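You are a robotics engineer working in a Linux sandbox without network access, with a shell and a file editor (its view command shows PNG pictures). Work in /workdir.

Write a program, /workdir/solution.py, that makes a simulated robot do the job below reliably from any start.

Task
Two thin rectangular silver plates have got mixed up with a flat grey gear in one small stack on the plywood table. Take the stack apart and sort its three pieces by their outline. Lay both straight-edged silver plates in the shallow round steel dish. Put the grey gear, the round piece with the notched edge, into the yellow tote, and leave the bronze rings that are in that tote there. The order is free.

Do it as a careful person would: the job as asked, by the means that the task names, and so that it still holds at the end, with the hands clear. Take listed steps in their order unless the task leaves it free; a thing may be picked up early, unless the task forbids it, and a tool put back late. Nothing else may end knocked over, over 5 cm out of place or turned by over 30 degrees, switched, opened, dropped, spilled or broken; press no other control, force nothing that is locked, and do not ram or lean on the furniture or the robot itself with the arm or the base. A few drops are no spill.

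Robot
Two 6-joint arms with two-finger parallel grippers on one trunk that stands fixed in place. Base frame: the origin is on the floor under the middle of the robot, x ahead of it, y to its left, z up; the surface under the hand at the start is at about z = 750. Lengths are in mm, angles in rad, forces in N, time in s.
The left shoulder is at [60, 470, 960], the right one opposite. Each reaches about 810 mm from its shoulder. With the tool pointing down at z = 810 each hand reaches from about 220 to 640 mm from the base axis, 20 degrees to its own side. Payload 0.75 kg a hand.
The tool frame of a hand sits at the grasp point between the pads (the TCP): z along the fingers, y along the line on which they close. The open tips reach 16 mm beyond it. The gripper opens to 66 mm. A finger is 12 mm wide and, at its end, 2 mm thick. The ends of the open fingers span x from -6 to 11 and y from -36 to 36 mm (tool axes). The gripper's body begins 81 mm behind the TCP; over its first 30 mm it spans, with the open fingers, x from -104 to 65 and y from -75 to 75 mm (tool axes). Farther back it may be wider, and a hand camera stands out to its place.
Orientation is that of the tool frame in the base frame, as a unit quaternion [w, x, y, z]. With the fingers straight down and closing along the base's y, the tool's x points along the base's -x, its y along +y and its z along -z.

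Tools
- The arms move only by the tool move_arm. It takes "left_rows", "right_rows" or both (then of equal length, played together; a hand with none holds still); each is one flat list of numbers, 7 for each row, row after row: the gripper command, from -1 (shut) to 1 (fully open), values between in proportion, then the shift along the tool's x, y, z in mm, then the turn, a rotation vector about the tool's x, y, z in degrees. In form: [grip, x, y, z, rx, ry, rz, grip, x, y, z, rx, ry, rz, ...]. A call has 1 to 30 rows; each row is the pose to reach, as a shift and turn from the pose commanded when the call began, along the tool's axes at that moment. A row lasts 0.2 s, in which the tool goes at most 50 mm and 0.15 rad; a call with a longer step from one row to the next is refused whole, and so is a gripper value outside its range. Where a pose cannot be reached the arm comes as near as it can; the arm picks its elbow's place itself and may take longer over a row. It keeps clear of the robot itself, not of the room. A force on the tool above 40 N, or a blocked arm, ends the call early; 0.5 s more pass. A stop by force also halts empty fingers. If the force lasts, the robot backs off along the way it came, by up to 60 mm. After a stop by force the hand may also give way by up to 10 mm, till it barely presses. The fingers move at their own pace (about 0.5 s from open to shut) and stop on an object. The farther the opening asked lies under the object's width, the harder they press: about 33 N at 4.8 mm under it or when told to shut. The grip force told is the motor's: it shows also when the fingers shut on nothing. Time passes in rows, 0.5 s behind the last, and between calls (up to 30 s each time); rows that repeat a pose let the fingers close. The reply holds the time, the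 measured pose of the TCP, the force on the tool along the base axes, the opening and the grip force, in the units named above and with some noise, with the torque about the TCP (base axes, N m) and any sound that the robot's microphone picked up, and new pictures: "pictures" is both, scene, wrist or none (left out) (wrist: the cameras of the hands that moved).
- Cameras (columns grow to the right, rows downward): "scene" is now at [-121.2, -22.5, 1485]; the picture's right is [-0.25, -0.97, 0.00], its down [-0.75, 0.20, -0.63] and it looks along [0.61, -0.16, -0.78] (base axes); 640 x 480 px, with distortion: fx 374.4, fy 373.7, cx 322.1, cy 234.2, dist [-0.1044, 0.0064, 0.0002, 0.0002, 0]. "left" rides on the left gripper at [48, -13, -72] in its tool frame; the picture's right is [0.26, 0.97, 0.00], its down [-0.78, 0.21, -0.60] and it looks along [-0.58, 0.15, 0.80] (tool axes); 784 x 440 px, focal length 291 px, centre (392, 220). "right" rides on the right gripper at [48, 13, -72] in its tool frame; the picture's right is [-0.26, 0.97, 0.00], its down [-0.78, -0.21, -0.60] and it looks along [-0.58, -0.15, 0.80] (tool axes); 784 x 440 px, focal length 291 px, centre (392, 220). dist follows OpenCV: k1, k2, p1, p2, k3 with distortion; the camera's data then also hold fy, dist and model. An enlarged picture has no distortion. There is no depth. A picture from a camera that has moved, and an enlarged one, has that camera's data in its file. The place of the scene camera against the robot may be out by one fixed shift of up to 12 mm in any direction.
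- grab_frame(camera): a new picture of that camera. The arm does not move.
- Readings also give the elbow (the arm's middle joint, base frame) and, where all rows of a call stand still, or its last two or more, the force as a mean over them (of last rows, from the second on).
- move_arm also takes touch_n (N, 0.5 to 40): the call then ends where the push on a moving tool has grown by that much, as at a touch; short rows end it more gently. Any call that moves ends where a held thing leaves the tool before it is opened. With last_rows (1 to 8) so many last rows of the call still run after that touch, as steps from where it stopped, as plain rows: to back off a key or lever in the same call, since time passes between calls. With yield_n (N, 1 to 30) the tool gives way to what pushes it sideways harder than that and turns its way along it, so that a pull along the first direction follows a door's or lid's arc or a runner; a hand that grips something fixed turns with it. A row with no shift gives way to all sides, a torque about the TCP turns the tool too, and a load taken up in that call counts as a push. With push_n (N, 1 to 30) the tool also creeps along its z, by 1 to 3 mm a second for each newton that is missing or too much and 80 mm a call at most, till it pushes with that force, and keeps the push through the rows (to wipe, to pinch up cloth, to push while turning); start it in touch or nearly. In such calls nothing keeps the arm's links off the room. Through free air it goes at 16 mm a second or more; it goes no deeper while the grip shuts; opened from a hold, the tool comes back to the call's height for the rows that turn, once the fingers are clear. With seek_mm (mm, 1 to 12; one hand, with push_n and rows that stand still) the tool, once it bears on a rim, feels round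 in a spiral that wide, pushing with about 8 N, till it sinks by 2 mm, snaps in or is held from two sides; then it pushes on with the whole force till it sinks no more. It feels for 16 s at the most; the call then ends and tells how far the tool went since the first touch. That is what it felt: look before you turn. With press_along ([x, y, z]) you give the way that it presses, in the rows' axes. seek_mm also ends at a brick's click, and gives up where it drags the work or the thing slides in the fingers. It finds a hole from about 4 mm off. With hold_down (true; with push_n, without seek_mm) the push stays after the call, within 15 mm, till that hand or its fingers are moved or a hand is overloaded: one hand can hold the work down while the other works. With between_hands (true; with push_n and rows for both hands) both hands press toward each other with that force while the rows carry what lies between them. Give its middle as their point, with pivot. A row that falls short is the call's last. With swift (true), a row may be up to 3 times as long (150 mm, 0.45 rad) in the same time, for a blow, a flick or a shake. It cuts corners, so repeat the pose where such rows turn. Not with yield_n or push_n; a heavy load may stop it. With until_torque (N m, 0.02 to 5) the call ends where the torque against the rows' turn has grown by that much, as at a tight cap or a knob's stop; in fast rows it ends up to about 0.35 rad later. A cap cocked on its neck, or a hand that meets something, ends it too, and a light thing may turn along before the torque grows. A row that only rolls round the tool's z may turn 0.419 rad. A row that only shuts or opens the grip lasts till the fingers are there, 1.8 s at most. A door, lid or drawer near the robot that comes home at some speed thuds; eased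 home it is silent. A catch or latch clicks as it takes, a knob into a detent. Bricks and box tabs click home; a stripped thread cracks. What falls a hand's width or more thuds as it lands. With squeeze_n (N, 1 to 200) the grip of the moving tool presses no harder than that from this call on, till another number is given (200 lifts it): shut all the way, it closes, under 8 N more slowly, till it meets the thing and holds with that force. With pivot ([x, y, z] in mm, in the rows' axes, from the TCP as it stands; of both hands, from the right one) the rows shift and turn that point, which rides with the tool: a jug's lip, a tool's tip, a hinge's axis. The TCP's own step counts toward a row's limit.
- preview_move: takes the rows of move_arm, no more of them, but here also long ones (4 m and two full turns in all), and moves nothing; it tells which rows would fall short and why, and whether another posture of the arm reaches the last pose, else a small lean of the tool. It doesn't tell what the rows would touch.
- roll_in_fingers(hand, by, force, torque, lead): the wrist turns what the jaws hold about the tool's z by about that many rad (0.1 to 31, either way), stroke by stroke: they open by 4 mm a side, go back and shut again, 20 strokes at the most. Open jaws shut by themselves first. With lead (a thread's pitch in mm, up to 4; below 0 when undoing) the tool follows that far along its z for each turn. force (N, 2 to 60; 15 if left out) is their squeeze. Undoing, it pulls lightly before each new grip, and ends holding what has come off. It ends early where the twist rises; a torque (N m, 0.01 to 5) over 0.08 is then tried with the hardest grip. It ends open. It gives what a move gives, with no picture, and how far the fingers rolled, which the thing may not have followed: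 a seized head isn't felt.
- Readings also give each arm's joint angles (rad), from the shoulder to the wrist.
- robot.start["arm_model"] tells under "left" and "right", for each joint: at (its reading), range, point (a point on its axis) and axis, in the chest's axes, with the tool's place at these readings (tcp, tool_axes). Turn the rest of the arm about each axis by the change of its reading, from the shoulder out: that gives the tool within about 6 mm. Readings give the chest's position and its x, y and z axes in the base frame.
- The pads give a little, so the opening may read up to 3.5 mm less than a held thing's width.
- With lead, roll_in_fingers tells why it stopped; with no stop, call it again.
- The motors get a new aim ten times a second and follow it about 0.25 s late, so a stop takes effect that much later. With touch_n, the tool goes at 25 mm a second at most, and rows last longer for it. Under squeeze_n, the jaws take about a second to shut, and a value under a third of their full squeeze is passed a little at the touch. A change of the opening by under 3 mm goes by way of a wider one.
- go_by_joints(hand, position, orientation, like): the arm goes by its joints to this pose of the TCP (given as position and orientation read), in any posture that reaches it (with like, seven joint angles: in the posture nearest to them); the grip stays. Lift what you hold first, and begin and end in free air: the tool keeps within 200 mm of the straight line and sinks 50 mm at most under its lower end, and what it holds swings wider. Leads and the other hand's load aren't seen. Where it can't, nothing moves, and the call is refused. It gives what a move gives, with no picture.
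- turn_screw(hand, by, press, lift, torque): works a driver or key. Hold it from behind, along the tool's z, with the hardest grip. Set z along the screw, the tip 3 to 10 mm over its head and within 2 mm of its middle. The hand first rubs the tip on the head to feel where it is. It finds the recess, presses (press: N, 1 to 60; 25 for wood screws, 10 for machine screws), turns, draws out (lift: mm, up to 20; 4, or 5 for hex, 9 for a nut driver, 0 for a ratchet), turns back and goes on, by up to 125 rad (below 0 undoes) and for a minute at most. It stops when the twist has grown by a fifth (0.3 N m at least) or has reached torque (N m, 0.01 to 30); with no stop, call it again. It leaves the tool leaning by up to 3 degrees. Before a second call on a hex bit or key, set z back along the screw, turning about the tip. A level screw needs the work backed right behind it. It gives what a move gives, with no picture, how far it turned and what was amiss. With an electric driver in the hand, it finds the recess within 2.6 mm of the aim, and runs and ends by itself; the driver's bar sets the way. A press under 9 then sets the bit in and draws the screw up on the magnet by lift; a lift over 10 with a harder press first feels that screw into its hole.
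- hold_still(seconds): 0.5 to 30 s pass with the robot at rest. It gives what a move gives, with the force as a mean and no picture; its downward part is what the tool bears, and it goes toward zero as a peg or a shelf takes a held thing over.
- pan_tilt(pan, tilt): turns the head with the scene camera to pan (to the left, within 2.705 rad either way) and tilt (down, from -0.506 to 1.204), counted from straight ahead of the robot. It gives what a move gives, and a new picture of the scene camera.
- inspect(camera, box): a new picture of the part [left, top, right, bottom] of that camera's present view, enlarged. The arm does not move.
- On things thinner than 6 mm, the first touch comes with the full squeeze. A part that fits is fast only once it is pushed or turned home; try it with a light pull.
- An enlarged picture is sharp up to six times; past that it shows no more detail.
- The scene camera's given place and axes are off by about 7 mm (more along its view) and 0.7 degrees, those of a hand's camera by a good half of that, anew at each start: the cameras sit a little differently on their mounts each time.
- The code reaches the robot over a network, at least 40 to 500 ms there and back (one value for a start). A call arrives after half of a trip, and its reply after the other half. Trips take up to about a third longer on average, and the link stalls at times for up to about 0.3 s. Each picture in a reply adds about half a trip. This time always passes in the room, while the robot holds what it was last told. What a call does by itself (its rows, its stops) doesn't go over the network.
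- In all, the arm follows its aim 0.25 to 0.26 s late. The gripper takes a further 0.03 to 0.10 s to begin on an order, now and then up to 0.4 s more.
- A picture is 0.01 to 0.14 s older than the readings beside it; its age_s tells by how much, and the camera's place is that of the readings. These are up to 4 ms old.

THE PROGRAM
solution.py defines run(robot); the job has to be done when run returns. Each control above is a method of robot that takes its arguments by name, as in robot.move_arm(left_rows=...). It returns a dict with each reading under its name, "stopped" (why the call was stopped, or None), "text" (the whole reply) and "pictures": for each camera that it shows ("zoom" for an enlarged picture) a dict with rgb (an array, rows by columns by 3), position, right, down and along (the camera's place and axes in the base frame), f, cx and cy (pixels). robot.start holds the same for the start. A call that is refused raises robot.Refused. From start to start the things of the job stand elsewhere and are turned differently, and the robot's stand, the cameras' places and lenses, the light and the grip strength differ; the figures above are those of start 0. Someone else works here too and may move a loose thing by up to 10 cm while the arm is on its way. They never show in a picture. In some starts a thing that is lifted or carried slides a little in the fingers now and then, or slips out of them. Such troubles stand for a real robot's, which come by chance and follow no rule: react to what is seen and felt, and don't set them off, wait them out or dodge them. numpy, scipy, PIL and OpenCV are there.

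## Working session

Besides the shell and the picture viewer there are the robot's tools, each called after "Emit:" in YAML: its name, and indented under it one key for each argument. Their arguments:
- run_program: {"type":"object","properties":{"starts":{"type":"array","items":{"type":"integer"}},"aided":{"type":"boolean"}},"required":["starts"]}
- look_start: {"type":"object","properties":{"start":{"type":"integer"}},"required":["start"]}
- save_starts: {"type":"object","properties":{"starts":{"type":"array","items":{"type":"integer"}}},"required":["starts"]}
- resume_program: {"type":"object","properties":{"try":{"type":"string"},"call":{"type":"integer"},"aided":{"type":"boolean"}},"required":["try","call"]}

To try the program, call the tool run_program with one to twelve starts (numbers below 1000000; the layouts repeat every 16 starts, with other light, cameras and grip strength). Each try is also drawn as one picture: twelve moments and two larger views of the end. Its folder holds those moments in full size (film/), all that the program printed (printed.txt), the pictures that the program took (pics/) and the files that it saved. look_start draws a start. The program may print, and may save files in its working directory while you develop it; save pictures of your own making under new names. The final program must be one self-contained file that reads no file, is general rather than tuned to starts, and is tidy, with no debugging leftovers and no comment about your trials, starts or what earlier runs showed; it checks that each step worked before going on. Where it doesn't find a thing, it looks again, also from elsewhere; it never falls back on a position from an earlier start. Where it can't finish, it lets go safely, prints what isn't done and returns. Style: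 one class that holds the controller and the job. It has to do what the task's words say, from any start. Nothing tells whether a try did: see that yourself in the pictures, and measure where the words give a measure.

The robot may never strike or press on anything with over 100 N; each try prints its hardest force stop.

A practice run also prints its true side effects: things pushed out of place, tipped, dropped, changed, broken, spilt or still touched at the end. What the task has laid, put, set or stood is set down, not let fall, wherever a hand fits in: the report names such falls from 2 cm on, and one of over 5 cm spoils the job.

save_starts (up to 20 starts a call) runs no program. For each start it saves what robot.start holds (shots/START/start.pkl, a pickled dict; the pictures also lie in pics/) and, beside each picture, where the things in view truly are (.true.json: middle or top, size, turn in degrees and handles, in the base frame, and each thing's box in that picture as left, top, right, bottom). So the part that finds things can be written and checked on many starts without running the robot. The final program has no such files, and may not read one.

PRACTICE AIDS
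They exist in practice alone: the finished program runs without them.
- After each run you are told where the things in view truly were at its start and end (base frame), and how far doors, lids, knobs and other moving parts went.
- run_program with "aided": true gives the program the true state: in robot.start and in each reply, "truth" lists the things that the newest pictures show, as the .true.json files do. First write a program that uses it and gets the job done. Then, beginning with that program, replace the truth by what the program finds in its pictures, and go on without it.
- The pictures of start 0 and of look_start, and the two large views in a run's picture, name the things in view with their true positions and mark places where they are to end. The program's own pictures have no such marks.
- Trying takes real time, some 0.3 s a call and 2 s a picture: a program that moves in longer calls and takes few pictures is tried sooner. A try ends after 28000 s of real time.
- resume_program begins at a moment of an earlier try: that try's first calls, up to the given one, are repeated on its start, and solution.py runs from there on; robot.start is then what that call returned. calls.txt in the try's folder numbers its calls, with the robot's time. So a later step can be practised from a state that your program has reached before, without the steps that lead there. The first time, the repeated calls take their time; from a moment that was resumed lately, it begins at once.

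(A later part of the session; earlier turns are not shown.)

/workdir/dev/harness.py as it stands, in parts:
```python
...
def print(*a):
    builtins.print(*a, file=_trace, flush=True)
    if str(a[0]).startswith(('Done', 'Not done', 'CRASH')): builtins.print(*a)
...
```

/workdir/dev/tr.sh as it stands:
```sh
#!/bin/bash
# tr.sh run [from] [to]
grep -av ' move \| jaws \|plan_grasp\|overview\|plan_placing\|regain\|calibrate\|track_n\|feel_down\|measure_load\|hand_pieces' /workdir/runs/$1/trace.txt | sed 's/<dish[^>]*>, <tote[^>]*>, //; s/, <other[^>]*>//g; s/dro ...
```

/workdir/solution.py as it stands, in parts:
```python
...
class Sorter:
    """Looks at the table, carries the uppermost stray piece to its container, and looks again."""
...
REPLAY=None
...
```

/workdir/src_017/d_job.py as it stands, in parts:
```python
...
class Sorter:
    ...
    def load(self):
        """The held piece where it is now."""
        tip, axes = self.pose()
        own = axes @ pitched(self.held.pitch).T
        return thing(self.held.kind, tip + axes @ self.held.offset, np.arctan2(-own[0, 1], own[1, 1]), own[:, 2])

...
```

```bash
cd /workdir; for r in 016_start6 016_start12 017_start10 016_start9 016_start13; do echo == $r; W=190 dev/tr.sh $r | grep -a -i 'Trying\|Done\|drop\|survey'; done
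```

```text
== 016_start6
 10.5 #10 survey [] -> None [<plate [342.3 -42. 764. ] y0 t0 s1.00>] rings 6 laid [0, 0]
DROP plate want -10 #28 [([426.0, 73.0, 766.0], 0, -35.0), ([340.0, -50.0, 752.0], 0, 0.0)] [[440.0, 95.0, 771.0]]
Trying again: the plate slipped out of the fingers
 53.5 #38 survey [] -> None [<plate [420. 81.5 771.5] y144 t0 s1.00>, <gear [340.9 -43.8 764. ] y0 t0 s0.82>, <plate [331.9 -41.2 764. ] y181 t0 s0.68>] rings 6 laid [0, 0]
DROP gear want -17 #56 [([426.0, -206.0, 766.0], 164, 36.0)] [[442.0, -244.0, 775.0]]
Trying again: the gear slipped out of the fingers
 98.5 #66 survey [] -> None [<plate [420. 81.5 771.5] y144 t0 s1.00>, <gear [ 433.8 -199.2 762. ] y0 t0 s0.63>, <plate [331.9 -40.8 764. ] y1 t0 s1.00>] rings 6 laid [0, 0]
DROP plate want 12 #83 [([426.0, 73.0, 766.0], 0, -35.0), ([387.0, 10.0, 752.0], 180, -28.0)] [[440.0, 95.0, 771.0]]
Trying again: the plate slipped out of the fingers
 142.1 #93 survey [] -> None [<plate [420. 81.5 771.5] y144 t0 s1.00>, <gear [ 433.7 -198.4 762. ] y0 t0 s0.65>, <plate [377.8 18.6 764. ] y152 t0 s1.00>] rings 6 laid [0, 0]
Trying again: the fingers have no room at the plate
 163.1 #106 survey [] -> None [<plate [420. 81.5 771.5] y144 t0 s1.00>, <gear [ 433.7 -198.5 762. ] y0 t0 s0.67>, <plate [377.8 18.6 764. ] y152 t0 s1.00>] rings 6 laid [0, 0]
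 210.3 #138 survey [] -> None [<plate [419.9 88.7 771.5] y144 t0 s1.00>, <gear [ 433.7 -198.9 762. ] y0 t0 s0.70>, <plate [377.8 18.6 764. ] y152 t0 s1.00>] rings 6 laid [1, 0]
 269.8 #171 survey [] -> None [<plate [419.9 88.7 771.5] y144 t0 s1.00>, <gear [ 437.2 -211.6 762. ] y0 t0 s0.81>, <plate [377.8 18.6 764. ] y152 t0 s1.00>] rings 6 laid [1, 1]
Trying again: the hand does not settle over the plate
 318.5 #200 survey [] -> None [<plate [419.9 88.7 771.5] y144 t0 s1.00>, <gear [ 437.3 -211.6 762. ] y0 t0 s0.83>, <plate [377.8 18.6 764. ] y152 t0 s1.00>] rings 6 laid [1, 1]
Trying again: the fingers have no room at the plate
 341.6 #215 survey [] -> None [<plate [421. 90.1 771.5] y143 t0 s1.00>, <gear [ 437.3 -211.6 762. ] y0 t0 s0.82>, <plate [377.8 18.6 764. ] y152 t0 s1.00>] rings 6 laid [1, 1]
 400.2 #255 survey [] -> None [<plate [447.4 119.6 771.5] y137 t0 s0.97>, <plate [420.2 85.2 771.5] y149 t0 s0.92>, <gear [ 437.3 -211.6 762. ] y0 t0 s0.83>] rings 6 laid [2, 1]
Done: all three pieces are sorted.
== 016_start12
 10.0 #10 survey [] -> None [<plate [342.9 36.3 764. ] y0 t0 s1.00>] rings 6 laid [0, 0]
Trying again: the plate slipped out of the fingers
 43.2 #30 survey [] -> None [<plate [341.9 37.6 764. ] y-0 t0 s0.99>] rings 6 laid [0, 0]
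DROP plate want -26 #43 [([331.0, 55.0, 769.0], 0, 0.0), ([340.0, 50.0, 752.0], 0, 0.0)] [[516.0, 142.0, 771.0]]
Trying again: the plate slipped out of the fingers
 78.2 #53 survey [] -> None [<plate [333.6 40.9 764. ] y-0 t0 s1.00>] rings 6 laid [0, 0]
DROP plate want 8 #66 [([307.0, 57.0, 766.0], 20, 1.0), ([340.0, 50.0, 752.0], 0, 0.0)] [[516.0, 142.0, 771.0]]
Trying again: the plate slipped out of the fingers
 115.0 #76 survey [] -> None [<plate [304.1 42.7 764. ] y2 t0 s0.79>, <plate [331.6 43.8 764. ] y2 t0 s0.62>] rings 6 laid [0, 0]
Trying again: the plate is not where it was
 132.0 #86 survey [] -> None [<plate [309.8 42.9 764. ] y2 t0 s0.82>] rings 6 laid [0, 0]
Trying again: the plate is not where it was
 147.6 #96 survey [] -> None [<plate [309.6 42.9 764. ] y2 t0 s0.80>] rings 6 laid [0, 0]
 203.3 #130 survey [] -> None [<plate [522.6 154. 771.5] y162 t0 s0.95>, <gear [340.8 36. 764. ] y0 t0 s0.74>, <plate [332.5 35.2 764. ] y0 t0 s0.71>] rings 6 laid [1, 0]
DROP gear want -27 #145 [([380.0, -3.0, 756.0], 0, 5.0)] [[452.0, -123.0, 775.0]]
Trying again: the gear slipped out of the fingers
 248.3 #156 survey [] -> None [<plate [522.6 154. 771.5] y162 t0 s0.92>, <plate [332.2 33.9 764. ] y1 t0 s1.00>, <gear [378.3 -17.4 764. ] y0 t0 s0.89>] rings 6 laid [1, 0]
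 307.4 #188 survey [] -> None [<plate [522.6 154. 771.5] y162 t0 s0.96>, <gear [ 464.1 -115.2 762. ] y0 t0 s1.00>, <plate [332.2 33.9 764. ] y1 t0 s1.00>] rings 6 laid [1, 1]
 364.9 #226 survey [] -> None [<plate [504.9 108.4 771.5] y166 t0 s1.00>, <plate [522.7 154.1 771.5] y162 t0 s0.93>, <gear [ 464.1 -115.2 762. ] y0 t0 s1.00>] rings 6 laid [2, 1]
Done: all three pieces are sorted.
== 017_start10
 10.4 #10 survey [] -> None [<plate [358.8 -54.2 764. ] y0 t0 s1.00>] rings 6 laid [0, 0]
DROP plate want 6 #28 [([372.0, -10.0, 755.0], 171, -47.0), ([340.0, -50.0, 752.0], 0, 0.0)] [[351.0, 86.0, 771.0]]
Trying again: the plate slipped out of the fingers
 59.8 #38 survey [] -> None [<gear [355.9 -53.8 764. ] y0 t0 s0.82>, <plate [380.8 -12.1 764. ] y133 t0 s0.79>, <plate [347.9 -52.9 764. ] y0 t0 s0.66>] rings 6 laid [0, 0]
DROP gear want 8 #55 [([446.0, -184.0, 766.0], 163, 73.0)] [[482.0, -248.0, 775.0]]
Trying again: the gear slipped out of the fingers
 111.1 #65 survey [] -> None [<plate [347.9 -53.1 764. ] y0 t0 s0.97>, <plate [380.8 -12.1 764. ] y133 t0 s0.79>] rings 6 laid [0, 0]
DROP plate want -3 #87 [([384.0, -1.0, 752.0], 180, -39.0), ([340.0, -51.0, 752.0], 0, 0.0)] [[352.0, 111.0, 771.0]]
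Trying again: the plate slipped out of the fingers
 174.3 #99 survey [] -> None [<plate [347.5 -53.4 764. ] y0 t0 s1.00>, <plate [392. -3.6 764. ] y141 t0 s0.99>] rings 6 laid [0, 0]
 231.9 #131 survey [] -> None [<plate [384.9 101.6 771.5] y61 t0 s0.91>, <plate [392. -3.6 764. ] y141 t0 s0.99>] rings 6 laid [1, 0]
 300.1 #168 survey [] -> None [<plate [338.3 118.8 771.5] y64 t0 s1.00>, <plate [384. 101.5 771.5] y60 t0 s0.91>] rings 6 laid [2, 0]
 373.7 #201 survey [] -> None [<plate [338.2 118.8 771.5] y64 t0 s1.00>, <plate [383.9 101.5 771.5] y60 t0 s0.89>, <gear [ 526.2 -260.1 762. ] y0 t0 s0.87>] rings 6 laid [2, 1]
Done: all three pieces are sorted.
== 016_start9
 10.1 #10 survey [] -> None [<plate [295.2 95. 764. ] y0 t0 s1.00>] rings 6 laid [0, 0]
DROP plate want -28 #28 [([536.0, 165.0, 781.0], 25, -12.0), ([290.0, 99.0, 752.0], 0, 0.0)] [[574.0, 156.0, 771.0]]
Trying again: the plate slipped out of the fingers
 54.7 #38 survey [] -> None [<gear [294.9 89.9 764. ] y0 t0 s0.80>, <plate [285.7 92. 764. ] y181 t0 s0.72>] rings 6 laid [0, 0]
DROP gear want -24 #54 [([428.0, -34.0, 769.0], 25, -28.0)] [[446.0, -86.0, 775.0]]
Trying again: the gear slipped out of the fingers
 102.3 #64 survey [] -> None [<plate [285.6 91.4 764. ] y1 t0 s1.00>] rings 6 laid [0, 0]
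DROP plate want -40 #81 [([536.0, 165.0, 781.0], 25, -12.0), ([558.0, 163.0, 779.0], 21, -12.0)] [[574.0, 156.0, 771.0]]
Trying again: the plate slipped out of the fingers
 148.4 #90 survey [] -> None [<other [562.5 334.5 795. ] y0 t0 s1.00>] rings 6 laid [0, 0]
 297.1 #149 survey [] -> None [<plate [588.4 172.4 771.5] y171 t0 s0.91>] rings 6 laid [1, 0]
 493.7 #225 survey [] -> None [<plate [588.4 172.4 771.5] y171 t0 s0.90>, <gear [ 493.9 -101.6 762. ] y0 t0 s1.00>] rings 6 laid [1, 1]
Not done: 1 plate not seen laid in the dish
== 016_start13
 10.2 #10 survey [] -> None [<plate [292.1 -57.9 764. ] y0 t0 s0.99>] rings 6 laid [0, 0]
DROP plate want -35 #27 [([375.0, 92.0, 766.0], 0, -23.0), ([290.0, -50.0, 752.0], 0, 0.0)] [[371.0, 108.0, 771.0]]
Trying again: the plate slipped out of the fingers
 55.7 #37 survey [] -> None [<plate [369.5 84.1 771.5] y157 t0 s1.00>, <gear [290. -57.5 764. ] y0 t0 s0.81>, <plate [282.9 -56.6 764. ] y0 t0 s0.73>] rings 6 laid [0, 0]
DROP gear want 12 #54 [([407.0, -198.0, 772.0], 90, 118.0)] [[519.0, -139.0, 775.0]]
Trying again: the gear slipped out of the fingers
 102.4 #65 survey [] -> None [<plate [369.5 84.1 771.5] y157 t0 s1.00>, <plate [282.9 -56.2 764. ] y0 t0 s1.00>] rings 6 laid [0, 0]
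Trying again: the plate is not where it was
 127.1 #78 survey [] -> None [<plate [369.5 84.1 771.5] y157 t0 s1.00>, <plate [256.4 31.4 764. ] y15 t0 s1.00>] rings 6 laid [0, 0]
DROP plate want 13 #96 [([375.0, 92.0, 766.0], 0, -23.0), ([287.0, 114.0, 768.0], 90, 78.0)] [[371.0, 108.0, 771.0]]
Trying again: the plate slipped out of the fingers
 172.4 #106 survey [] -> None [<plate [369.5 84.1 771.5] y157 t0 s1.00>] rings 6 laid [0, 0]
 225.8 #141 survey [] -> None [<plate [360.2 78.5 771.5] y157 t0 s1.00>] rings 6 laid [1, 0]
Not done: 1 plate not seen laid in the dish; 1 gear not seen laid in the tote
```

```bash
cd /workdir; cat dev/rec.py; sed -n '90,100p;128,140p' runs/017_start8/calls.txt | cut -c1-120; grep -a 'plan_grasp\|plan_placing\|sight_piece' runs/017_start8/trace.txt | sed -n '/ 183.4 /,/ 261.8 /p' | sed 's/  */ /g' | cut -c1-220
```

```text
def _pack(rgb): return cv2.imencode('.jpg', rgb[..., ::-1], [cv2.IMWRITE_JPEG_QUALITY, 96, cv2.IMWRITE_JPEG_SAMPLING_FACTOR, cv2.IMWRITE_JPEG_SAMPLING_FACTOR_444])[1].tobytes()
def _unpack(b): return np.ascontiguousarray(cv2.imdecode(np.frombuffer(b, np.uint8), 1)[..., ::-1]) if isinstance(b, bytes) else b


class Recorder:
    def __init__(s, robot):
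        s.robot = robot; s.start = robot.start; s.Refused = robot.Refused; s.log = []
    def __getattr__(s, name):
        def call(**kw):
            r = getattr(s.robot, name)(**kw); s.log.append((name, kw, r)); return r
        return call
    def save(s, views):
        import pickle
        done = {}
        def pack(v):
            if id(v['rgb']) not in done: done[id(v['rgb'])] = _pack(v['rgb'])
            return {**v, 'rgb': done[id(v['rgb'])]}
        log = [(n, kw, {**r, 'pictures': {k: pack(p) for k, p in (r.get('pictures') or {}).items()}}) for n, kw, r in s.log]
        pickle.dump((s.start, log, [(t, pack(v), n) for t, v, n in views]), open('log.pkl', 'wb'))


class Replay(Recorder):
    """Feeds the first n logged replies of an earlier try to the program, then goes on with the real robot."""
    def __init__(s, robot, run, n):
        import pickle
        s.robot = robot; s.Refused = getattr(robot, 'Refused', ValueError); s.log = []
        s.start, old, _ = pickle.load(open(f'/workdir/runs/{run}/log.pkl', 'rb')); s.old = old[:n]
    def __getattr__(s, name):
        def call(**kw):
            if len(s.log) < len(s.old):
                e = s.old[len(s.log)]; assert e[0] == name, (len(s.log), e[0], name)
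                r = {**e[2], 'pictures': {k: {**p, 'rgb': _unpack(p['rgb'])} for k, p in e[2]['pictures'].items()}}
            else: r = getattr(s.robot, name)(**kw)
            s.log.append((name, kw, r)); return r
        return call
90 174.6 s go_by_joints
91 177.0 s move_arm
92 182.0 s move_arm
93 183.4 s pan_tilt
94 183.9 s inspect
95 185.3 s inspect
96 186.3 s inspect
97 187.4 s inspect
98 188.2 s inspect
99 195.1 s move_arm
100 195.4 s inspect
128 249.2 s move_arm
129 252.5 s move_arm
130 254.6 s move_arm
131 255.0 s inspect
132 260.4 s move_arm
133 261.8 s pan_tilt
134 262.2 s inspect
135 263.7 s inspect
136 264.8 s inspect
137 266.1 s inspect
138 266.9 s inspect
139 267.7 s inspect
140 272.7 s move_arm
 183.4 #98 plan_grasp [left, <gear [ 543.3 -121.3 762. ] y0 t0 s0.58>] -> <plan c188.1 [ 543.3 -121.3 753.9] y-60 t35 opening=66.00 back=0.00 pitch=0.61> 
 183.4 #98 plan_grasp [right, <gear [ 543.3 -121.3 762. ] y0 t0 s0.58>] -> <plan c7.8 [ 543.3 -121.3 752.3] y75 t15 opening=52.00 back=0.00 pitch=0.26> 
 183.4 #98 plan_grasp [right, <gear [ 553.9 -122.9 762. ] y0 t0 s0.58>] -> <plan c8.6 [ 553.9 -122.9 752.3] y75 t15 opening=52.00 back=0.00 pitch=0.26> 
 195.1 #100 sight_piece [<gear [ 553.9 -122.9 762. ] y0 t0 s0.58>, True] -> <gear [ 532.8 -111. 772.6] y0 t16 s1.00> droop [ 0.4 -3.3 0. ] all [<plate [392.8 151.2 771.5] y126 t0 s0.99>, <plate [282.2 47.6 764. ] y-0 t0 
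 195.1 #101 plan_grasp [right, <gear [ 532.8 -111. 772.6] y0 t16 s1.00>] -> <plan c6.7 [ 530.4 -111.4 764. ] y29 t11 opening=66.00 back=0.00 pitch=0.44> 
 201.4 #103 sight_piece [<gear [ 532.8 -111. 772.6] y0 t16 s1.00>, False] -> <gear [ 535.5 -111.5 771.8] y0 t16 s1.00> droop [ 0.4 -3.3 0. ] all [<plate [395.4 150.6 771.5] y126 t0 s0.99>, <plate [284.8 47. 764. ] y-0 t0
 201.4 #104 plan_grasp [right, <gear [ 535.5 -111.5 771.8] y0 t16 s1.00>] -> <plan c4.9 [ 533. -112. 763.3] y29 t11 opening=66.00 back=0.00 pitch=0.44> 
 205.7 #106 sight_piece [<gear [ 535.5 -111.5 771.8] y0 t16 s1.00>, False] -> <gear [ 535.6 -112.1 771.3] y0 t16 s0.95> droop [ 0.4 -3.3 0. ] all [<plate [395.6 150. 771.5] y126 t0 s0.99>, <plate [285. 46.4 764. ] y-0 t0
 205.7 #106 plan_grasp [right, <gear [ 535.6 -112.1 771.3] y0 t16 s0.95>] -> <plan c5.2 [ 533.3 -112.7 762.7] y29 t11 opening=66.00 back=0.00 pitch=0.44> 
 209.0 #108 sight_piece [<gear [ 535.6 -112.1 771.3] y0 t16 s0.95>, False] -> <gear [ 535.4 -112.3 771.5] y0 t15 s0.81> droop [ 0.4 -3.3 0. ] all [<plate [395.4 149.8 771.5] y126 t0 s0.99>, <plate [284.8 46.2 764. ] y-0 
 209.0 #108 plan_grasp [right, <gear [ 535.4 -112.3 771.5] y0 t15 s0.81>] -> <plan c5.3 [ 533.2 -113.1 763. ] y30 t11 opening=66.00 back=0.00 pitch=0.44> 
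 218.1 #112 plan_placing [<tote [569.8 -99.2 800. ] y-44 t0 s1.20>] -> <plan c4.3 [ 547. -120.5 763.9] y31 t15 room=2.05> 
 225.4 #116 plan_placing [<tote [ 567. -102.7 800. ] y-45 t0 s1.20>] -> <plan c2.8 [ 543.6 -123.7 764.6] y30 t13 room=2.90> 
 231.7 #118 plan_placing [<tote [ 567. -101.2 800. ] y-45 t0 s1.20>] -> <plan c2.7 [ 543.6 -122.2 764.6] y30 t13 room=2.98> 
 261.8 #139 plan_grasp [left, <plate [282.8 39. 764. ] y-0 t0 s1.00>] -> <plan c0.5 [257.8 39.1 754.5] y-0 t0 opening=52.00 back=25.00 pitch=0.00> 
```

```bash
cd /workdir; cat > dev/build.py <<'E'
import sys,glob
# build.py final | dev | replay RUN N [extra files] | extra FILE
s=''.join(open(f).read() for f in sorted(glob.glob('/workdir/src/[a-d]_*.py')))
if sys.argv[1]!='final':
    s+=open('/workdir/dev/rec.py').read()+'\nREPLAY=%r\n'%(((sys.argv[2],int(sys.argv[3])) if sys.argv[1]=='replay' else None),)+open('/workdir/dev/harness.py').read()
    for f in (sys.argv[2:] if sys.argv[1]=='extra' else sys.argv[4:]): s+=open(f).read()
open('/workdir/solution.py','w').write(s); compile(s,'solution.py','exec'); print(len(s.splitlines()),'lines')
E
cat > dev/stop.py <<'E'

def _stop_after():
    deliver = Sorter.deliver
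    def d(self):
        deliver(self)
        if len(self.robot.log) > REPLAY[1]: raise KeyError('stop')
    Sorter.deliver = d
_stop_after()
E
python3 dev/build.py replay 017_start8 110 dev/chaos.py dev/stop.py
```

```text
1423 lines
```

Emit:
resume_program:
  try: "017_start8"
  call: 110
  aided: true

```text
start 8: the program ran to its end; ended at 215 s after 0 calls; force stops 0; side effects: spur part is still touched; spur part was dropped, not set down; spur gear was let fall 6 cm into its place; picture: runs/019_start8/film.png
truly, at the start (base frame, mm): lot plate middle [290.0, 50.0, 769.0], turned 0.0 degrees; steel parts dish middle [415.0, 164.0, 771.0], turned 85.0 degrees; spur gear middle [290.0, 50.0, 761.0], turned 0.0 degrees; odd parts tote middle [565.0, -97.0, 775.0], turned -46.0 degrees; lot plate middle [290.0, 50.0, 752.0], turned 0.0 degrees; bronze bush middle [503.0, -116.0, 760.0], turned -26.0 degrees; bronze bush middle [541.0, -72.0, 760.0], turned -69.0 degrees; bronze bush middle [549.0, -160.0, 760.0], turned -60.0 degrees; bronze bush middle [585.0, -35.0, 760.0], turned -23.0 degrees; bronze bush middle [589.0, -123.0, 760.0], turned -52.0 degrees; bronze bush middle [626.0, -81.0, 760.0], turned -61.0 degrees; coil bobbin middle [550.0, 280.0, 768.0], turned 0.0 degrees
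truly, at the end (base frame, mm): lot plate middle [396.0, 152.0, 766.0], turned -54.0 degrees; steel parts dish middle [415.0, 164.0, 771.0], turned 86.0 degrees; spur gear middle [532.0, -107.0, 767.0], turned 38.0 degrees; odd parts tote middle [565.0, -97.0, 775.0], turned -47.0 degrees; lot plate middle [290.0, 49.0, 752.0], turned 0.0 degrees; bronze bush middle [503.0, -116.0, 760.0], turned -26.0 degrees; bronze bush middle [542.0, -71.0, 760.0], turned -68.0 degrees; bronze bush middle [549.0, -160.0, 760.0], turned -60.0 degrees; bronze bush middle [589.0, -123.0, 760.0], turned -52.0 degrees; bronze bush middle [585.0, -35.0, 760.0], turned -23.0 degrees; bronze bush middle [626.0, -81.0, 760.0], turned -61.0 degrees; brake motor middle [840.0, -68.0, 849.0], turned -178.0 degrees; brake motor middle [842.0, -172.0, 849.0], turned 178.0 degrees; brake motor middle [837.0, 36.0, 849.0], turned 180.0 degrees; brake motor middle [839.0, -276.0, 849.0], turned 178.0 degrees; coil bobbin middle [550.0, 280.0, 768.0], turned 0.0 degrees
CRASH Traceback (most recent call last):
  File "solution.py", line 1386, in run
    try: Sorter(robot).sort()
         ~~~~~~~~~~~~~~~~~~^^
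  File "solution.py", line 1281, in sort
    if self.attempt(self.sort_one) is False:
       ~~~~~~~~~~~~^^^^^^^^^^^^^^^
  File "solution.py", line 1274, in attempt
    return step()
  File "solution.py", line 1251, in sort_one
    piece = self.next_piece()
  File "solution.py", line 1241, in next_piece
    self.survey()
    ~~~~~~~~~~~^^
  File "solution.py", line 1360, in g
    try: r = f(self, *a, **k)
             ~^^^^^^^^^^^^^^^
  File "solution.py", line 919, in survey
    view, containers = self.overview()
                       ~~~~~~~~~~~~~^^
  File "solution.py", line 1360, in g
    try: r = f(self, *a, **k)
             ~^^^^^^^^^^^^^^^
  File "solution.py", line 902, in overview
    reply = self.robot.pan_tilt(pan=pan, tilt=0.9)
  File "solution.py", line 1326, in call
    e = s.old[len(s.log)]; assert e[0] == name, (len(s.log), e[0], name)
                                  ^^^^^^^^^^^^
AssertionError: (47, 'move_arm', 'pan_tilt')
```

```bash
cd /workdir; cat > solution.py <<'E'
import pickle, numpy as np
def run(robot):
    st, log, _ = pickle.load(open('/workdir/runs/017_start8/log.pkl', 'rb'))
    for k in range(110, 130):
        name, kw, _ = log[k]
        if name != 'move_arm': continue
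        r = getattr(robot, name)(**kw)
        robot.hold_still(seconds=0.5) if False else None
        t = robot.grab_frame(camera='right').get('truth') or []
        t = t['things'] if isinstance(t, dict) else t
        print(k + 1, r['right_position'], r['right_opening'], [(x['centre'], x['tilt']) for x in t if x['name'] == 'spur gear'])
E
```

```text
(no output)
```

Emit:
resume_program:
  try: "017_start8"
  call: 110
  aided: true

```text
start 8: the program ran to its end; ended at 256 s after 32 calls; force stops 0; side effects: spur part was dropped, not set down; spur gear was let fall 6 cm into its place; picture: runs/020_start8/film.png
truly, at the start (base frame, mm): lot plate middle [290.0, 50.0, 769.0], turned 0.0 degrees; steel parts dish middle [415.0, 164.0, 771.0], turned 85.0 degrees; spur gear middle [290.0, 50.0, 761.0], turned 0.0 degrees; odd parts tote middle [565.0, -97.0, 775.0], turned -46.0 degrees; lot plate middle [290.0, 50.0, 752.0], turned 0.0 degrees; bronze bush middle [503.0, -116.0, 760.0], turned -26.0 degrees; bronze bush middle [541.0, -72.0, 760.0], turned -69.0 degrees; bronze bush middle [549.0, -160.0, 760.0], turned -60.0 degrees; bronze bush middle [585.0, -35.0, 760.0], turned -23.0 degrees; bronze bush middle [589.0, -123.0, 760.0], turned -52.0 degrees; bronze bush middle [626.0, -81.0, 760.0], turned -61.0 degrees; coil bobbin middle [550.0, 280.0, 768.0], turned 0.0 degrees
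truly, at the end (base frame, mm): lot plate middle [396.0, 152.0, 766.0], turned -54.0 degrees; steel parts dish middle [415.0, 164.0, 771.0], turned 86.0 degrees; spur gear middle [546.0, -113.0, 760.0], turned 48.0 degrees; odd parts tote middle [565.0, -97.0, 775.0], turned -46.0 degrees; lot plate middle [290.0, 49.0, 752.0], turned 0.0 degrees; bronze bush middle [502.0, -116.0, 760.0], turned -27.0 degrees; bronze bush middle [542.0, -71.0, 760.0], turned -68.0 degrees; bronze bush middle [551.0, -163.0, 760.0], turned -59.0 degrees; bronze bush middle [589.0, -123.0, 760.0], turned -52.0 degrees; bronze bush middle [585.0, -35.0, 760.0], turned -23.0 degrees; bronze bush middle [626.0, -81.0, 760.0], turned -61.0 degrees; brake motor middle [840.0, -68.0, 849.0], turned -178.0 degrees; brake motor middle [842.0, -172.0, 849.0], turned 178.0 degrees; brake motor middle [837.0, 36.0, 849.0], turned 180.0 degrees; brake motor middle [839.0, -276.0, 849.0], turned 178.0 degrees; brake motor middle [838.0, 140.0, 849.0], turned 179.0 degrees
111 [531.7, -114.9, 800.6] 46.5 [([530.0, -108.0, 788.0], 20)]
113 [530.7, -115.2, 840.3] 46.5 [([529.0, -109.0, 827.0], 20)]
114 [543.3, -121.9, 842.0] 46.5 [([543.0, -115.0, 830.0], 14)]
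117 [542.2, -125.4, 802.7] 46.5 [([541.0, -119.0, 789.0], 15)]
119 [542.4, -124.0, 783.3] 46.5 [([541.0, -117.0, 770.0], 15)]
120 [542.3, -123.2, 782.6] 46.5 [([541.0, -116.0, 769.0], 15)]
121 [542.7, -122.8, 780.8] 46.5 [([542.0, -116.0, 768.0], 15)]
122 [542.3, -123.3, 778.8] 46.5 [([541.0, -116.0, 766.0], 15)]
123 [542.5, -123.0, 776.0] 44.3 [([544.0, -115.0, 763.0], 8)]
124 [542.5, -122.9, 774.5] 44.2 [([544.0, -115.0, 762.0], 4)]
125 [542.8, -122.7, 773.8] 43.9 [([545.0, -114.0, 761.0], 3)]
126 [543.7, -122.1, 773.7] 43.9 [([546.0, -114.0, 761.0], 3)]
127 [542.5, -122.1, 769.9] 52.3 [([545.0, -113.0, 760.0], 0)]
128 [542.0, -122.5, 783.7] 52.2 [([546.0, -113.0, 760.0], 0)]
129 [542.7, -122.2, 868.9] 52.2 [([546.0, -113.0, 760.0], 0)]
130 [542.8, -121.7, 870.2] 66.2 [([546.0, -113.0, 760.0], 0)]
```

```bash
cd /workdir; cat > solution.py <<'E'
import pickle, numpy as np
from scipy.spatial.transform import Rotation
def run(robot):
    st, log, _ = pickle.load(open('/workdir/runs/017_start8/log.pkl', 'rb'))
    for k in range(110, 130):
        name, kw, _ = log[k]
        if name != 'move_arm': continue
        r = getattr(robot, name)(**kw)
        if k + 1 == 113:
            w, x, y, z = r['right_orientation']; A = Rotation.from_quat([x, y, z, w]).as_matrix()
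            d = np.array([-150, 0, 30.]) @ A; g = kw['right_rows'][0]
            for s in (1, -1):
                q = robot.move_arm(right_rows=[float(v) for u in (1 - np.cos(np.linspace(0.1, np.pi, 14))) / 2 for v in (g, *(s * u * d), 0, 0, 0)], pictures='none')
                print(q['right_position'], q['right_opening'])
    t = robot.grab_frame(camera='right').get('truth') or []
    t = t['things'] if isinstance(t, dict) else t
    print(k + 1, r['right_position'], r['right_opening'], [(x['centre'], x['tilt']) for x in t if x['name'] == 'spur gear'])
E
```

```text
(no output)
```

Emit:
resume_program:
  try: "017_start8"
  call: 110
  aided: true

```text
start 8: the program ran to its end; ended at 256 s after 19 calls; force stops 0; side effects: spur part was dropped, not set down; spur gear was let fall 6 cm into its place; picture: runs/021_start8/film.png
truly, at the start (base frame, mm): lot plate middle [290.0, 50.0, 769.0], turned 0.0 degrees; steel parts dish middle [415.0, 164.0, 771.0], turned 85.0 degrees; spur gear middle [290.0, 50.0, 761.0], turned 0.0 degrees; odd parts tote middle [565.0, -97.0, 775.0], turned -46.0 degrees; lot plate middle [290.0, 50.0, 752.0], turned 0.0 degrees; bronze bush middle [503.0, -116.0, 760.0], turned -26.0 degrees; bronze bush middle [541.0, -72.0, 760.0], turned -69.0 degrees; bronze bush middle [549.0, -160.0, 760.0], turned -60.0 degrees; bronze bush middle [585.0, -35.0, 760.0], turned -23.0 degrees; bronze bush middle [589.0, -123.0, 760.0], turned -52.0 degrees; bronze bush middle [626.0, -81.0, 760.0], turned -61.0 degrees; coil bobbin middle [550.0, 280.0, 768.0], turned 0.0 degrees
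truly, at the end (base frame, mm): lot plate middle [396.0, 152.0, 766.0], turned -54.0 degrees; steel parts dish middle [415.0, 164.0, 771.0], turned 86.0 degrees; spur gear middle [546.0, -113.0, 760.0], turned 49.0 degrees; odd parts tote middle [565.0, -97.0, 775.0], turned -46.0 degrees; lot plate middle [290.0, 49.0, 752.0], turned 0.0 degrees; bronze bush middle [503.0, -116.0, 760.0], turned -27.0 degrees; bronze bush middle [542.0, -71.0, 760.0], turned -68.0 degrees; bronze bush middle [550.0, -162.0, 760.0], turned -60.0 degrees; bronze bush middle [589.0, -123.0, 760.0], turned -52.0 degrees; bronze bush middle [585.0, -35.0, 760.0], turned -23.0 degrees; bronze bush middle [626.0, -81.0, 760.0], turned -61.0 degrees; brake motor middle [840.0, -68.0, 849.0], turned -178.0 degrees; brake motor middle [842.0, -172.0, 849.0], turned 178.0 degrees; brake motor middle [837.0, 36.0, 849.0], turned 180.0 degrees; brake motor middle [839.0, -276.0, 849.0], turned 178.0 degrees; brake motor middle [838.0, 140.0, 849.0], turned 179.0 degrees
[383.1, -113.6, 877.2] 46.5
[532.5, -112.1, 868.7] 46.5
130 [541.6, -120.3, 869.5] 66.2 [([546.0, -113.0, 760.0], 0)]
```

```bash
cd /workdir; tail -1 runs/016_start6/calls.txt; cat > solution.py <<'E'
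import pickle, numpy as np
from scipy.spatial.transform import Rotation
def run(robot):
    if robot.start['time'] > 300: return
    st, log, _ = pickle.load(open('/workdir/runs/017_start8/log.pkl', 'rb'))
    for k in range(110, 130):
        name, kw, _ = log[k]
        if name != 'move_arm': continue
        r = getattr(robot, name)(**kw)
        if k + 1 == 114:
            w, x, y, z = r['right_orientation']; A = Rotation.from_quat([x, y, z, w]).as_matrix()
            d = np.array([39, 35, 0.]) @ A; g = kw['right_rows'][0]
            q = robot.move_arm(right_rows=[float(v) for u in (1 - np.cos(np.linspace(0.1, np.pi, 14))) / 2 for v in (g, *(u * d), 0, 0, 0)], pictures='none')
            print(q['right_position'], q['right_opening'])
    t = robot.grab_frame(camera='right').get('truth') or []
    t = t['things'] if isinstance(t, dict) else t
    print(k + 1, r['right_position'], r['right_opening'], [(x['centre'], x['tilt']) for x in t if x['name'] == 'spur gear'])
E
```

```text
255 402.8 s inspect
```

Emit:
resume_program:
  try: "017_start8"
  call: 110
  aided: true

```text
start 8: the program ran to its end; ended at 251 s after 18 calls; force stops 0; side effects: spur part was dropped, not set down; spur gear was let fall 6 cm into its place; picture: runs/022_start8/film.png
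truly, at the start (base frame, mm): lot plate middle [290.0, 50.0, 769.0], turned 0.0 degrees; steel parts dish middle [415.0, 164.0, 771.0], turned 85.0 degrees; spur gear middle [290.0, 50.0, 761.0], turned 0.0 degrees; odd parts tote middle [565.0, -97.0, 775.0], turned -46.0 degrees; lot plate middle [290.0, 50.0, 752.0], turned 0.0 degrees; bronze bush middle [503.0, -116.0, 760.0], turned -26.0 degrees; bronze bush middle [541.0, -72.0, 760.0], turned -69.0 degrees; bronze bush middle [549.0, -160.0, 760.0], turned -60.0 degrees; bronze bush middle [585.0, -35.0, 760.0], turned -23.0 degrees; bronze bush middle [589.0, -123.0, 760.0], turned -52.0 degrees; bronze bush middle [626.0, -81.0, 760.0], turned -61.0 degrees; coil bobbin middle [550.0, 280.0, 768.0], turned 0.0 degrees
truly, at the end (base frame, mm): lot plate middle [396.0, 152.0, 766.0], turned -54.0 degrees; steel parts dish middle [415.0, 164.0, 771.0], turned 86.0 degrees; spur gear middle [573.0, -88.0, 760.0], turned 34.0 degrees; odd parts tote middle [565.0, -97.0, 775.0], turned -46.0 degrees; lot plate middle [290.0, 49.0, 752.0], turned 0.0 degrees; bronze bush middle [535.0, -74.0, 760.0], turned -73.0 degrees; bronze bush middle [593.0, -125.0, 760.0], turned -55.0 degrees; bronze bush middle [585.0, -35.0, 760.0], turned -23.0 degrees; bronze bush middle [626.0, -81.0, 760.0], turned -61.0 degrees; bronze bush middle [503.0, -116.0, 760.0], turned -27.0 degrees; bronze bush middle [550.0, -160.0, 760.0], turned -60.0 degrees; brake motor middle [840.0, -68.0, 849.0], turned -178.0 degrees; brake motor middle [842.0, -172.0, 849.0], turned 178.0 degrees; brake motor middle [837.0, 36.0, 849.0], turned 180.0 degrees; brake motor middle [839.0, -276.0, 849.0], turned 178.0 degrees; brake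 motor middle [838.0, 140.0, 849.0], turned 179.0 degrees
[580.1, -94.6, 859.4] 46.5
130 [573.5, -91.8, 878.1] 66.0 [([573.0, -88.0, 760.0], 0)]
```

Emit:
resume_program:
  try: "016_start6"
  call: 250
  aided: true

```text
start 6: the program ran to its end; ended at 399 s after 0 calls; force stops 0; side effects: none; picture: runs/023_start6/film.png
truly, at the start (base frame, mm): lot plate middle [340.0, -50.0, 769.0], turned 0.0 degrees; steel parts dish middle [440.0, 95.0, 771.0], turned 123.0 degrees; spur gear middle [340.0, -50.0, 761.0], turned 0.0 degrees; odd parts tote middle [442.0, -244.0, 775.0], turned -163.0 degrees; lot plate middle [340.0, -50.0, 752.0], turned 0.0 degrees; bronze bush middle [392.0, -202.0, 760.0], turned -176.0 degrees; bronze bush middle [408.0, -254.0, 760.0], turned -169.0 degrees; bronze bush middle [453.0, -180.0, 760.0], turned -143.0 degrees; bronze bush middle [475.0, -234.0, 760.0], turned 174.0 degrees; bronze bush middle [429.0, -305.0, 760.0], turned -178.0 degrees; bronze bush middle [488.0, -290.0, 760.0], turned -139.0 degrees; coil bobbin middle [600.0, 180.0, 768.0], turned 0.0 degrees
truly, at the end (base frame, mm): lot plate middle [426.0, 77.0, 766.0], turned -31.0 degrees; steel parts dish middle [442.0, 98.0, 771.0], turned 122.0 degrees; spur gear middle [436.0, -221.0, 760.0], turned 25.0 degrees; odd parts tote middle [442.0, -244.0, 775.0], turned -163.0 degrees; lot plate middle [454.0, 112.0, 766.0], turned -43.0 degrees; bronze bush middle [429.0, -305.0, 760.0], turned -178.0 degrees; bronze bush middle [408.0, -254.0, 760.0], turned -169.0 degrees; bronze bush middle [390.0, -202.0, 760.0], turned -174.0 degrees; bronze bush middle [488.0, -290.0, 760.0], turned -139.0 degrees; bronze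 bush middle [475.0, -234.0, 760.0], turned 174.0 degrees; bronze bush middle [463.0, -176.0, 760.0], turned -137.0 degrees
```

```bash
cd /workdir; cat > solution.py <<'E'
import pickle, numpy as np
from scipy.spatial.transform import Rotation
def run(robot):
    st, log, _ = pickle.load(open('/workdir/runs/017_start8/log.pkl', 'rb'))
    def show(tag, r):
        t = robot.grab_frame(camera='right').get('truth') or []
        t = t['things'] if isinstance(t, dict) else t
        print(tag, r['right_position'], r['right_opening'], [(x['centre'], x['tilt']) for x in t if x['name'] == 'spur gear'])
    for k in range(110, 130):
        name, kw, _ = log[k]
        if name != 'move_arm': continue
        r = getattr(robot, name)(**kw)
        if k + 1 == 127:
            w, x, y, z = r['right_orientation']; A = Rotation.from_quat([x, y, z, w]).as_matrix()
            show('open', r)
            show('shut', robot.move_arm(right_rows=[-1., 0, 0, 0, 0, 0, 0] * 6, pictures='none'))
            d = np.array([0, 0, 90.]) @ A
            for s in (1, -1):
                show('move', robot.move_arm(right_rows=[float(v) for u in (1 - np.cos(np.linspace(0.1, np.pi, 14))) / 2 for v in (-1, *(s * u * d), 0, 0, 0)], pictures='none'))
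            show('open', robot.move_arm(**kw))
    show('end', r)
E
```

```text
(no output)
```

Emit:
resume_program:
  try: "017_start8"
  call: 110
  aided: true

```text
start 8: the program ran to its end; ended at 262 s after 26 calls; force stops 0; side effects: spur part was dropped, not set down; spur gear was let fall 6 cm into its place; picture: runs/024_start8/film.png
truly, at the start (base frame, mm): lot plate middle [290.0, 50.0, 769.0], turned 0.0 degrees; steel parts dish middle [415.0, 164.0, 771.0], turned 85.0 degrees; spur gear middle [290.0, 50.0, 761.0], turned 0.0 degrees; odd parts tote middle [565.0, -97.0, 775.0], turned -46.0 degrees; lot plate middle [290.0, 50.0, 752.0], turned 0.0 degrees; bronze bush middle [503.0, -116.0, 760.0], turned -26.0 degrees; bronze bush middle [541.0, -72.0, 760.0], turned -69.0 degrees; bronze bush middle [549.0, -160.0, 760.0], turned -60.0 degrees; bronze bush middle [585.0, -35.0, 760.0], turned -23.0 degrees; bronze bush middle [589.0, -123.0, 760.0], turned -52.0 degrees; bronze bush middle [626.0, -81.0, 760.0], turned -61.0 degrees; coil bobbin middle [550.0, 280.0, 768.0], turned 0.0 degrees
truly, at the end (base frame, mm): lot plate middle [396.0, 152.0, 766.0], turned -54.0 degrees; steel parts dish middle [415.0, 164.0, 771.0], turned 86.0 degrees; spur gear middle [545.0, -112.0, 760.0], turned 48.0 degrees; odd parts tote middle [565.0, -96.0, 775.0], turned -47.0 degrees; lot plate middle [290.0, 49.0, 752.0], turned 0.0 degrees; bronze bush middle [499.0, -115.0, 760.0], turned -31.0 degrees; bronze bush middle [542.0, -70.0, 760.0], turned -68.0 degrees; bronze bush middle [589.0, -122.0, 760.0], turned -52.0 degrees; bronze bush middle [551.0, -165.0, 760.0], turned -61.0 degrees; bronze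 bush middle [626.0, -80.0, 760.0], turned -62.0 degrees; bronze bush middle [585.0, -34.0, 760.0], turned -23.0 degrees; brake motor middle [840.0, -68.0, 849.0], turned -178.0 degrees; brake motor middle [842.0, -172.0, 849.0], turned 178.0 degrees; brake motor middle [837.0, 36.0, 849.0], turned 180.0 degrees; brake motor middle [839.0, -276.0, 849.0], turned 178.0 degrees; brake motor middle [838.0, 140.0, 849.0], turned 179.0 degrees
open [543.0, -121.9, 769.9] 52.6 [([546.0, -113.0, 760.0], 0)]
shut [543.0, -121.7, 769.8] 44.1 [([546.0, -113.0, 760.0], 0)]
move [536.0, -127.7, 825.7] 44.1 [([539.0, -120.0, 816.0], 3)]
move [542.9, -121.6, 770.1] 44.1 [([546.0, -113.0, 760.0], 1)]
open [543.3, -121.9, 769.9] 51.8 [([545.0, -112.0, 760.0], 0)]
end [541.4, -121.4, 869.7] 65.9 [([545.0, -112.0, 760.0], 0)]
```

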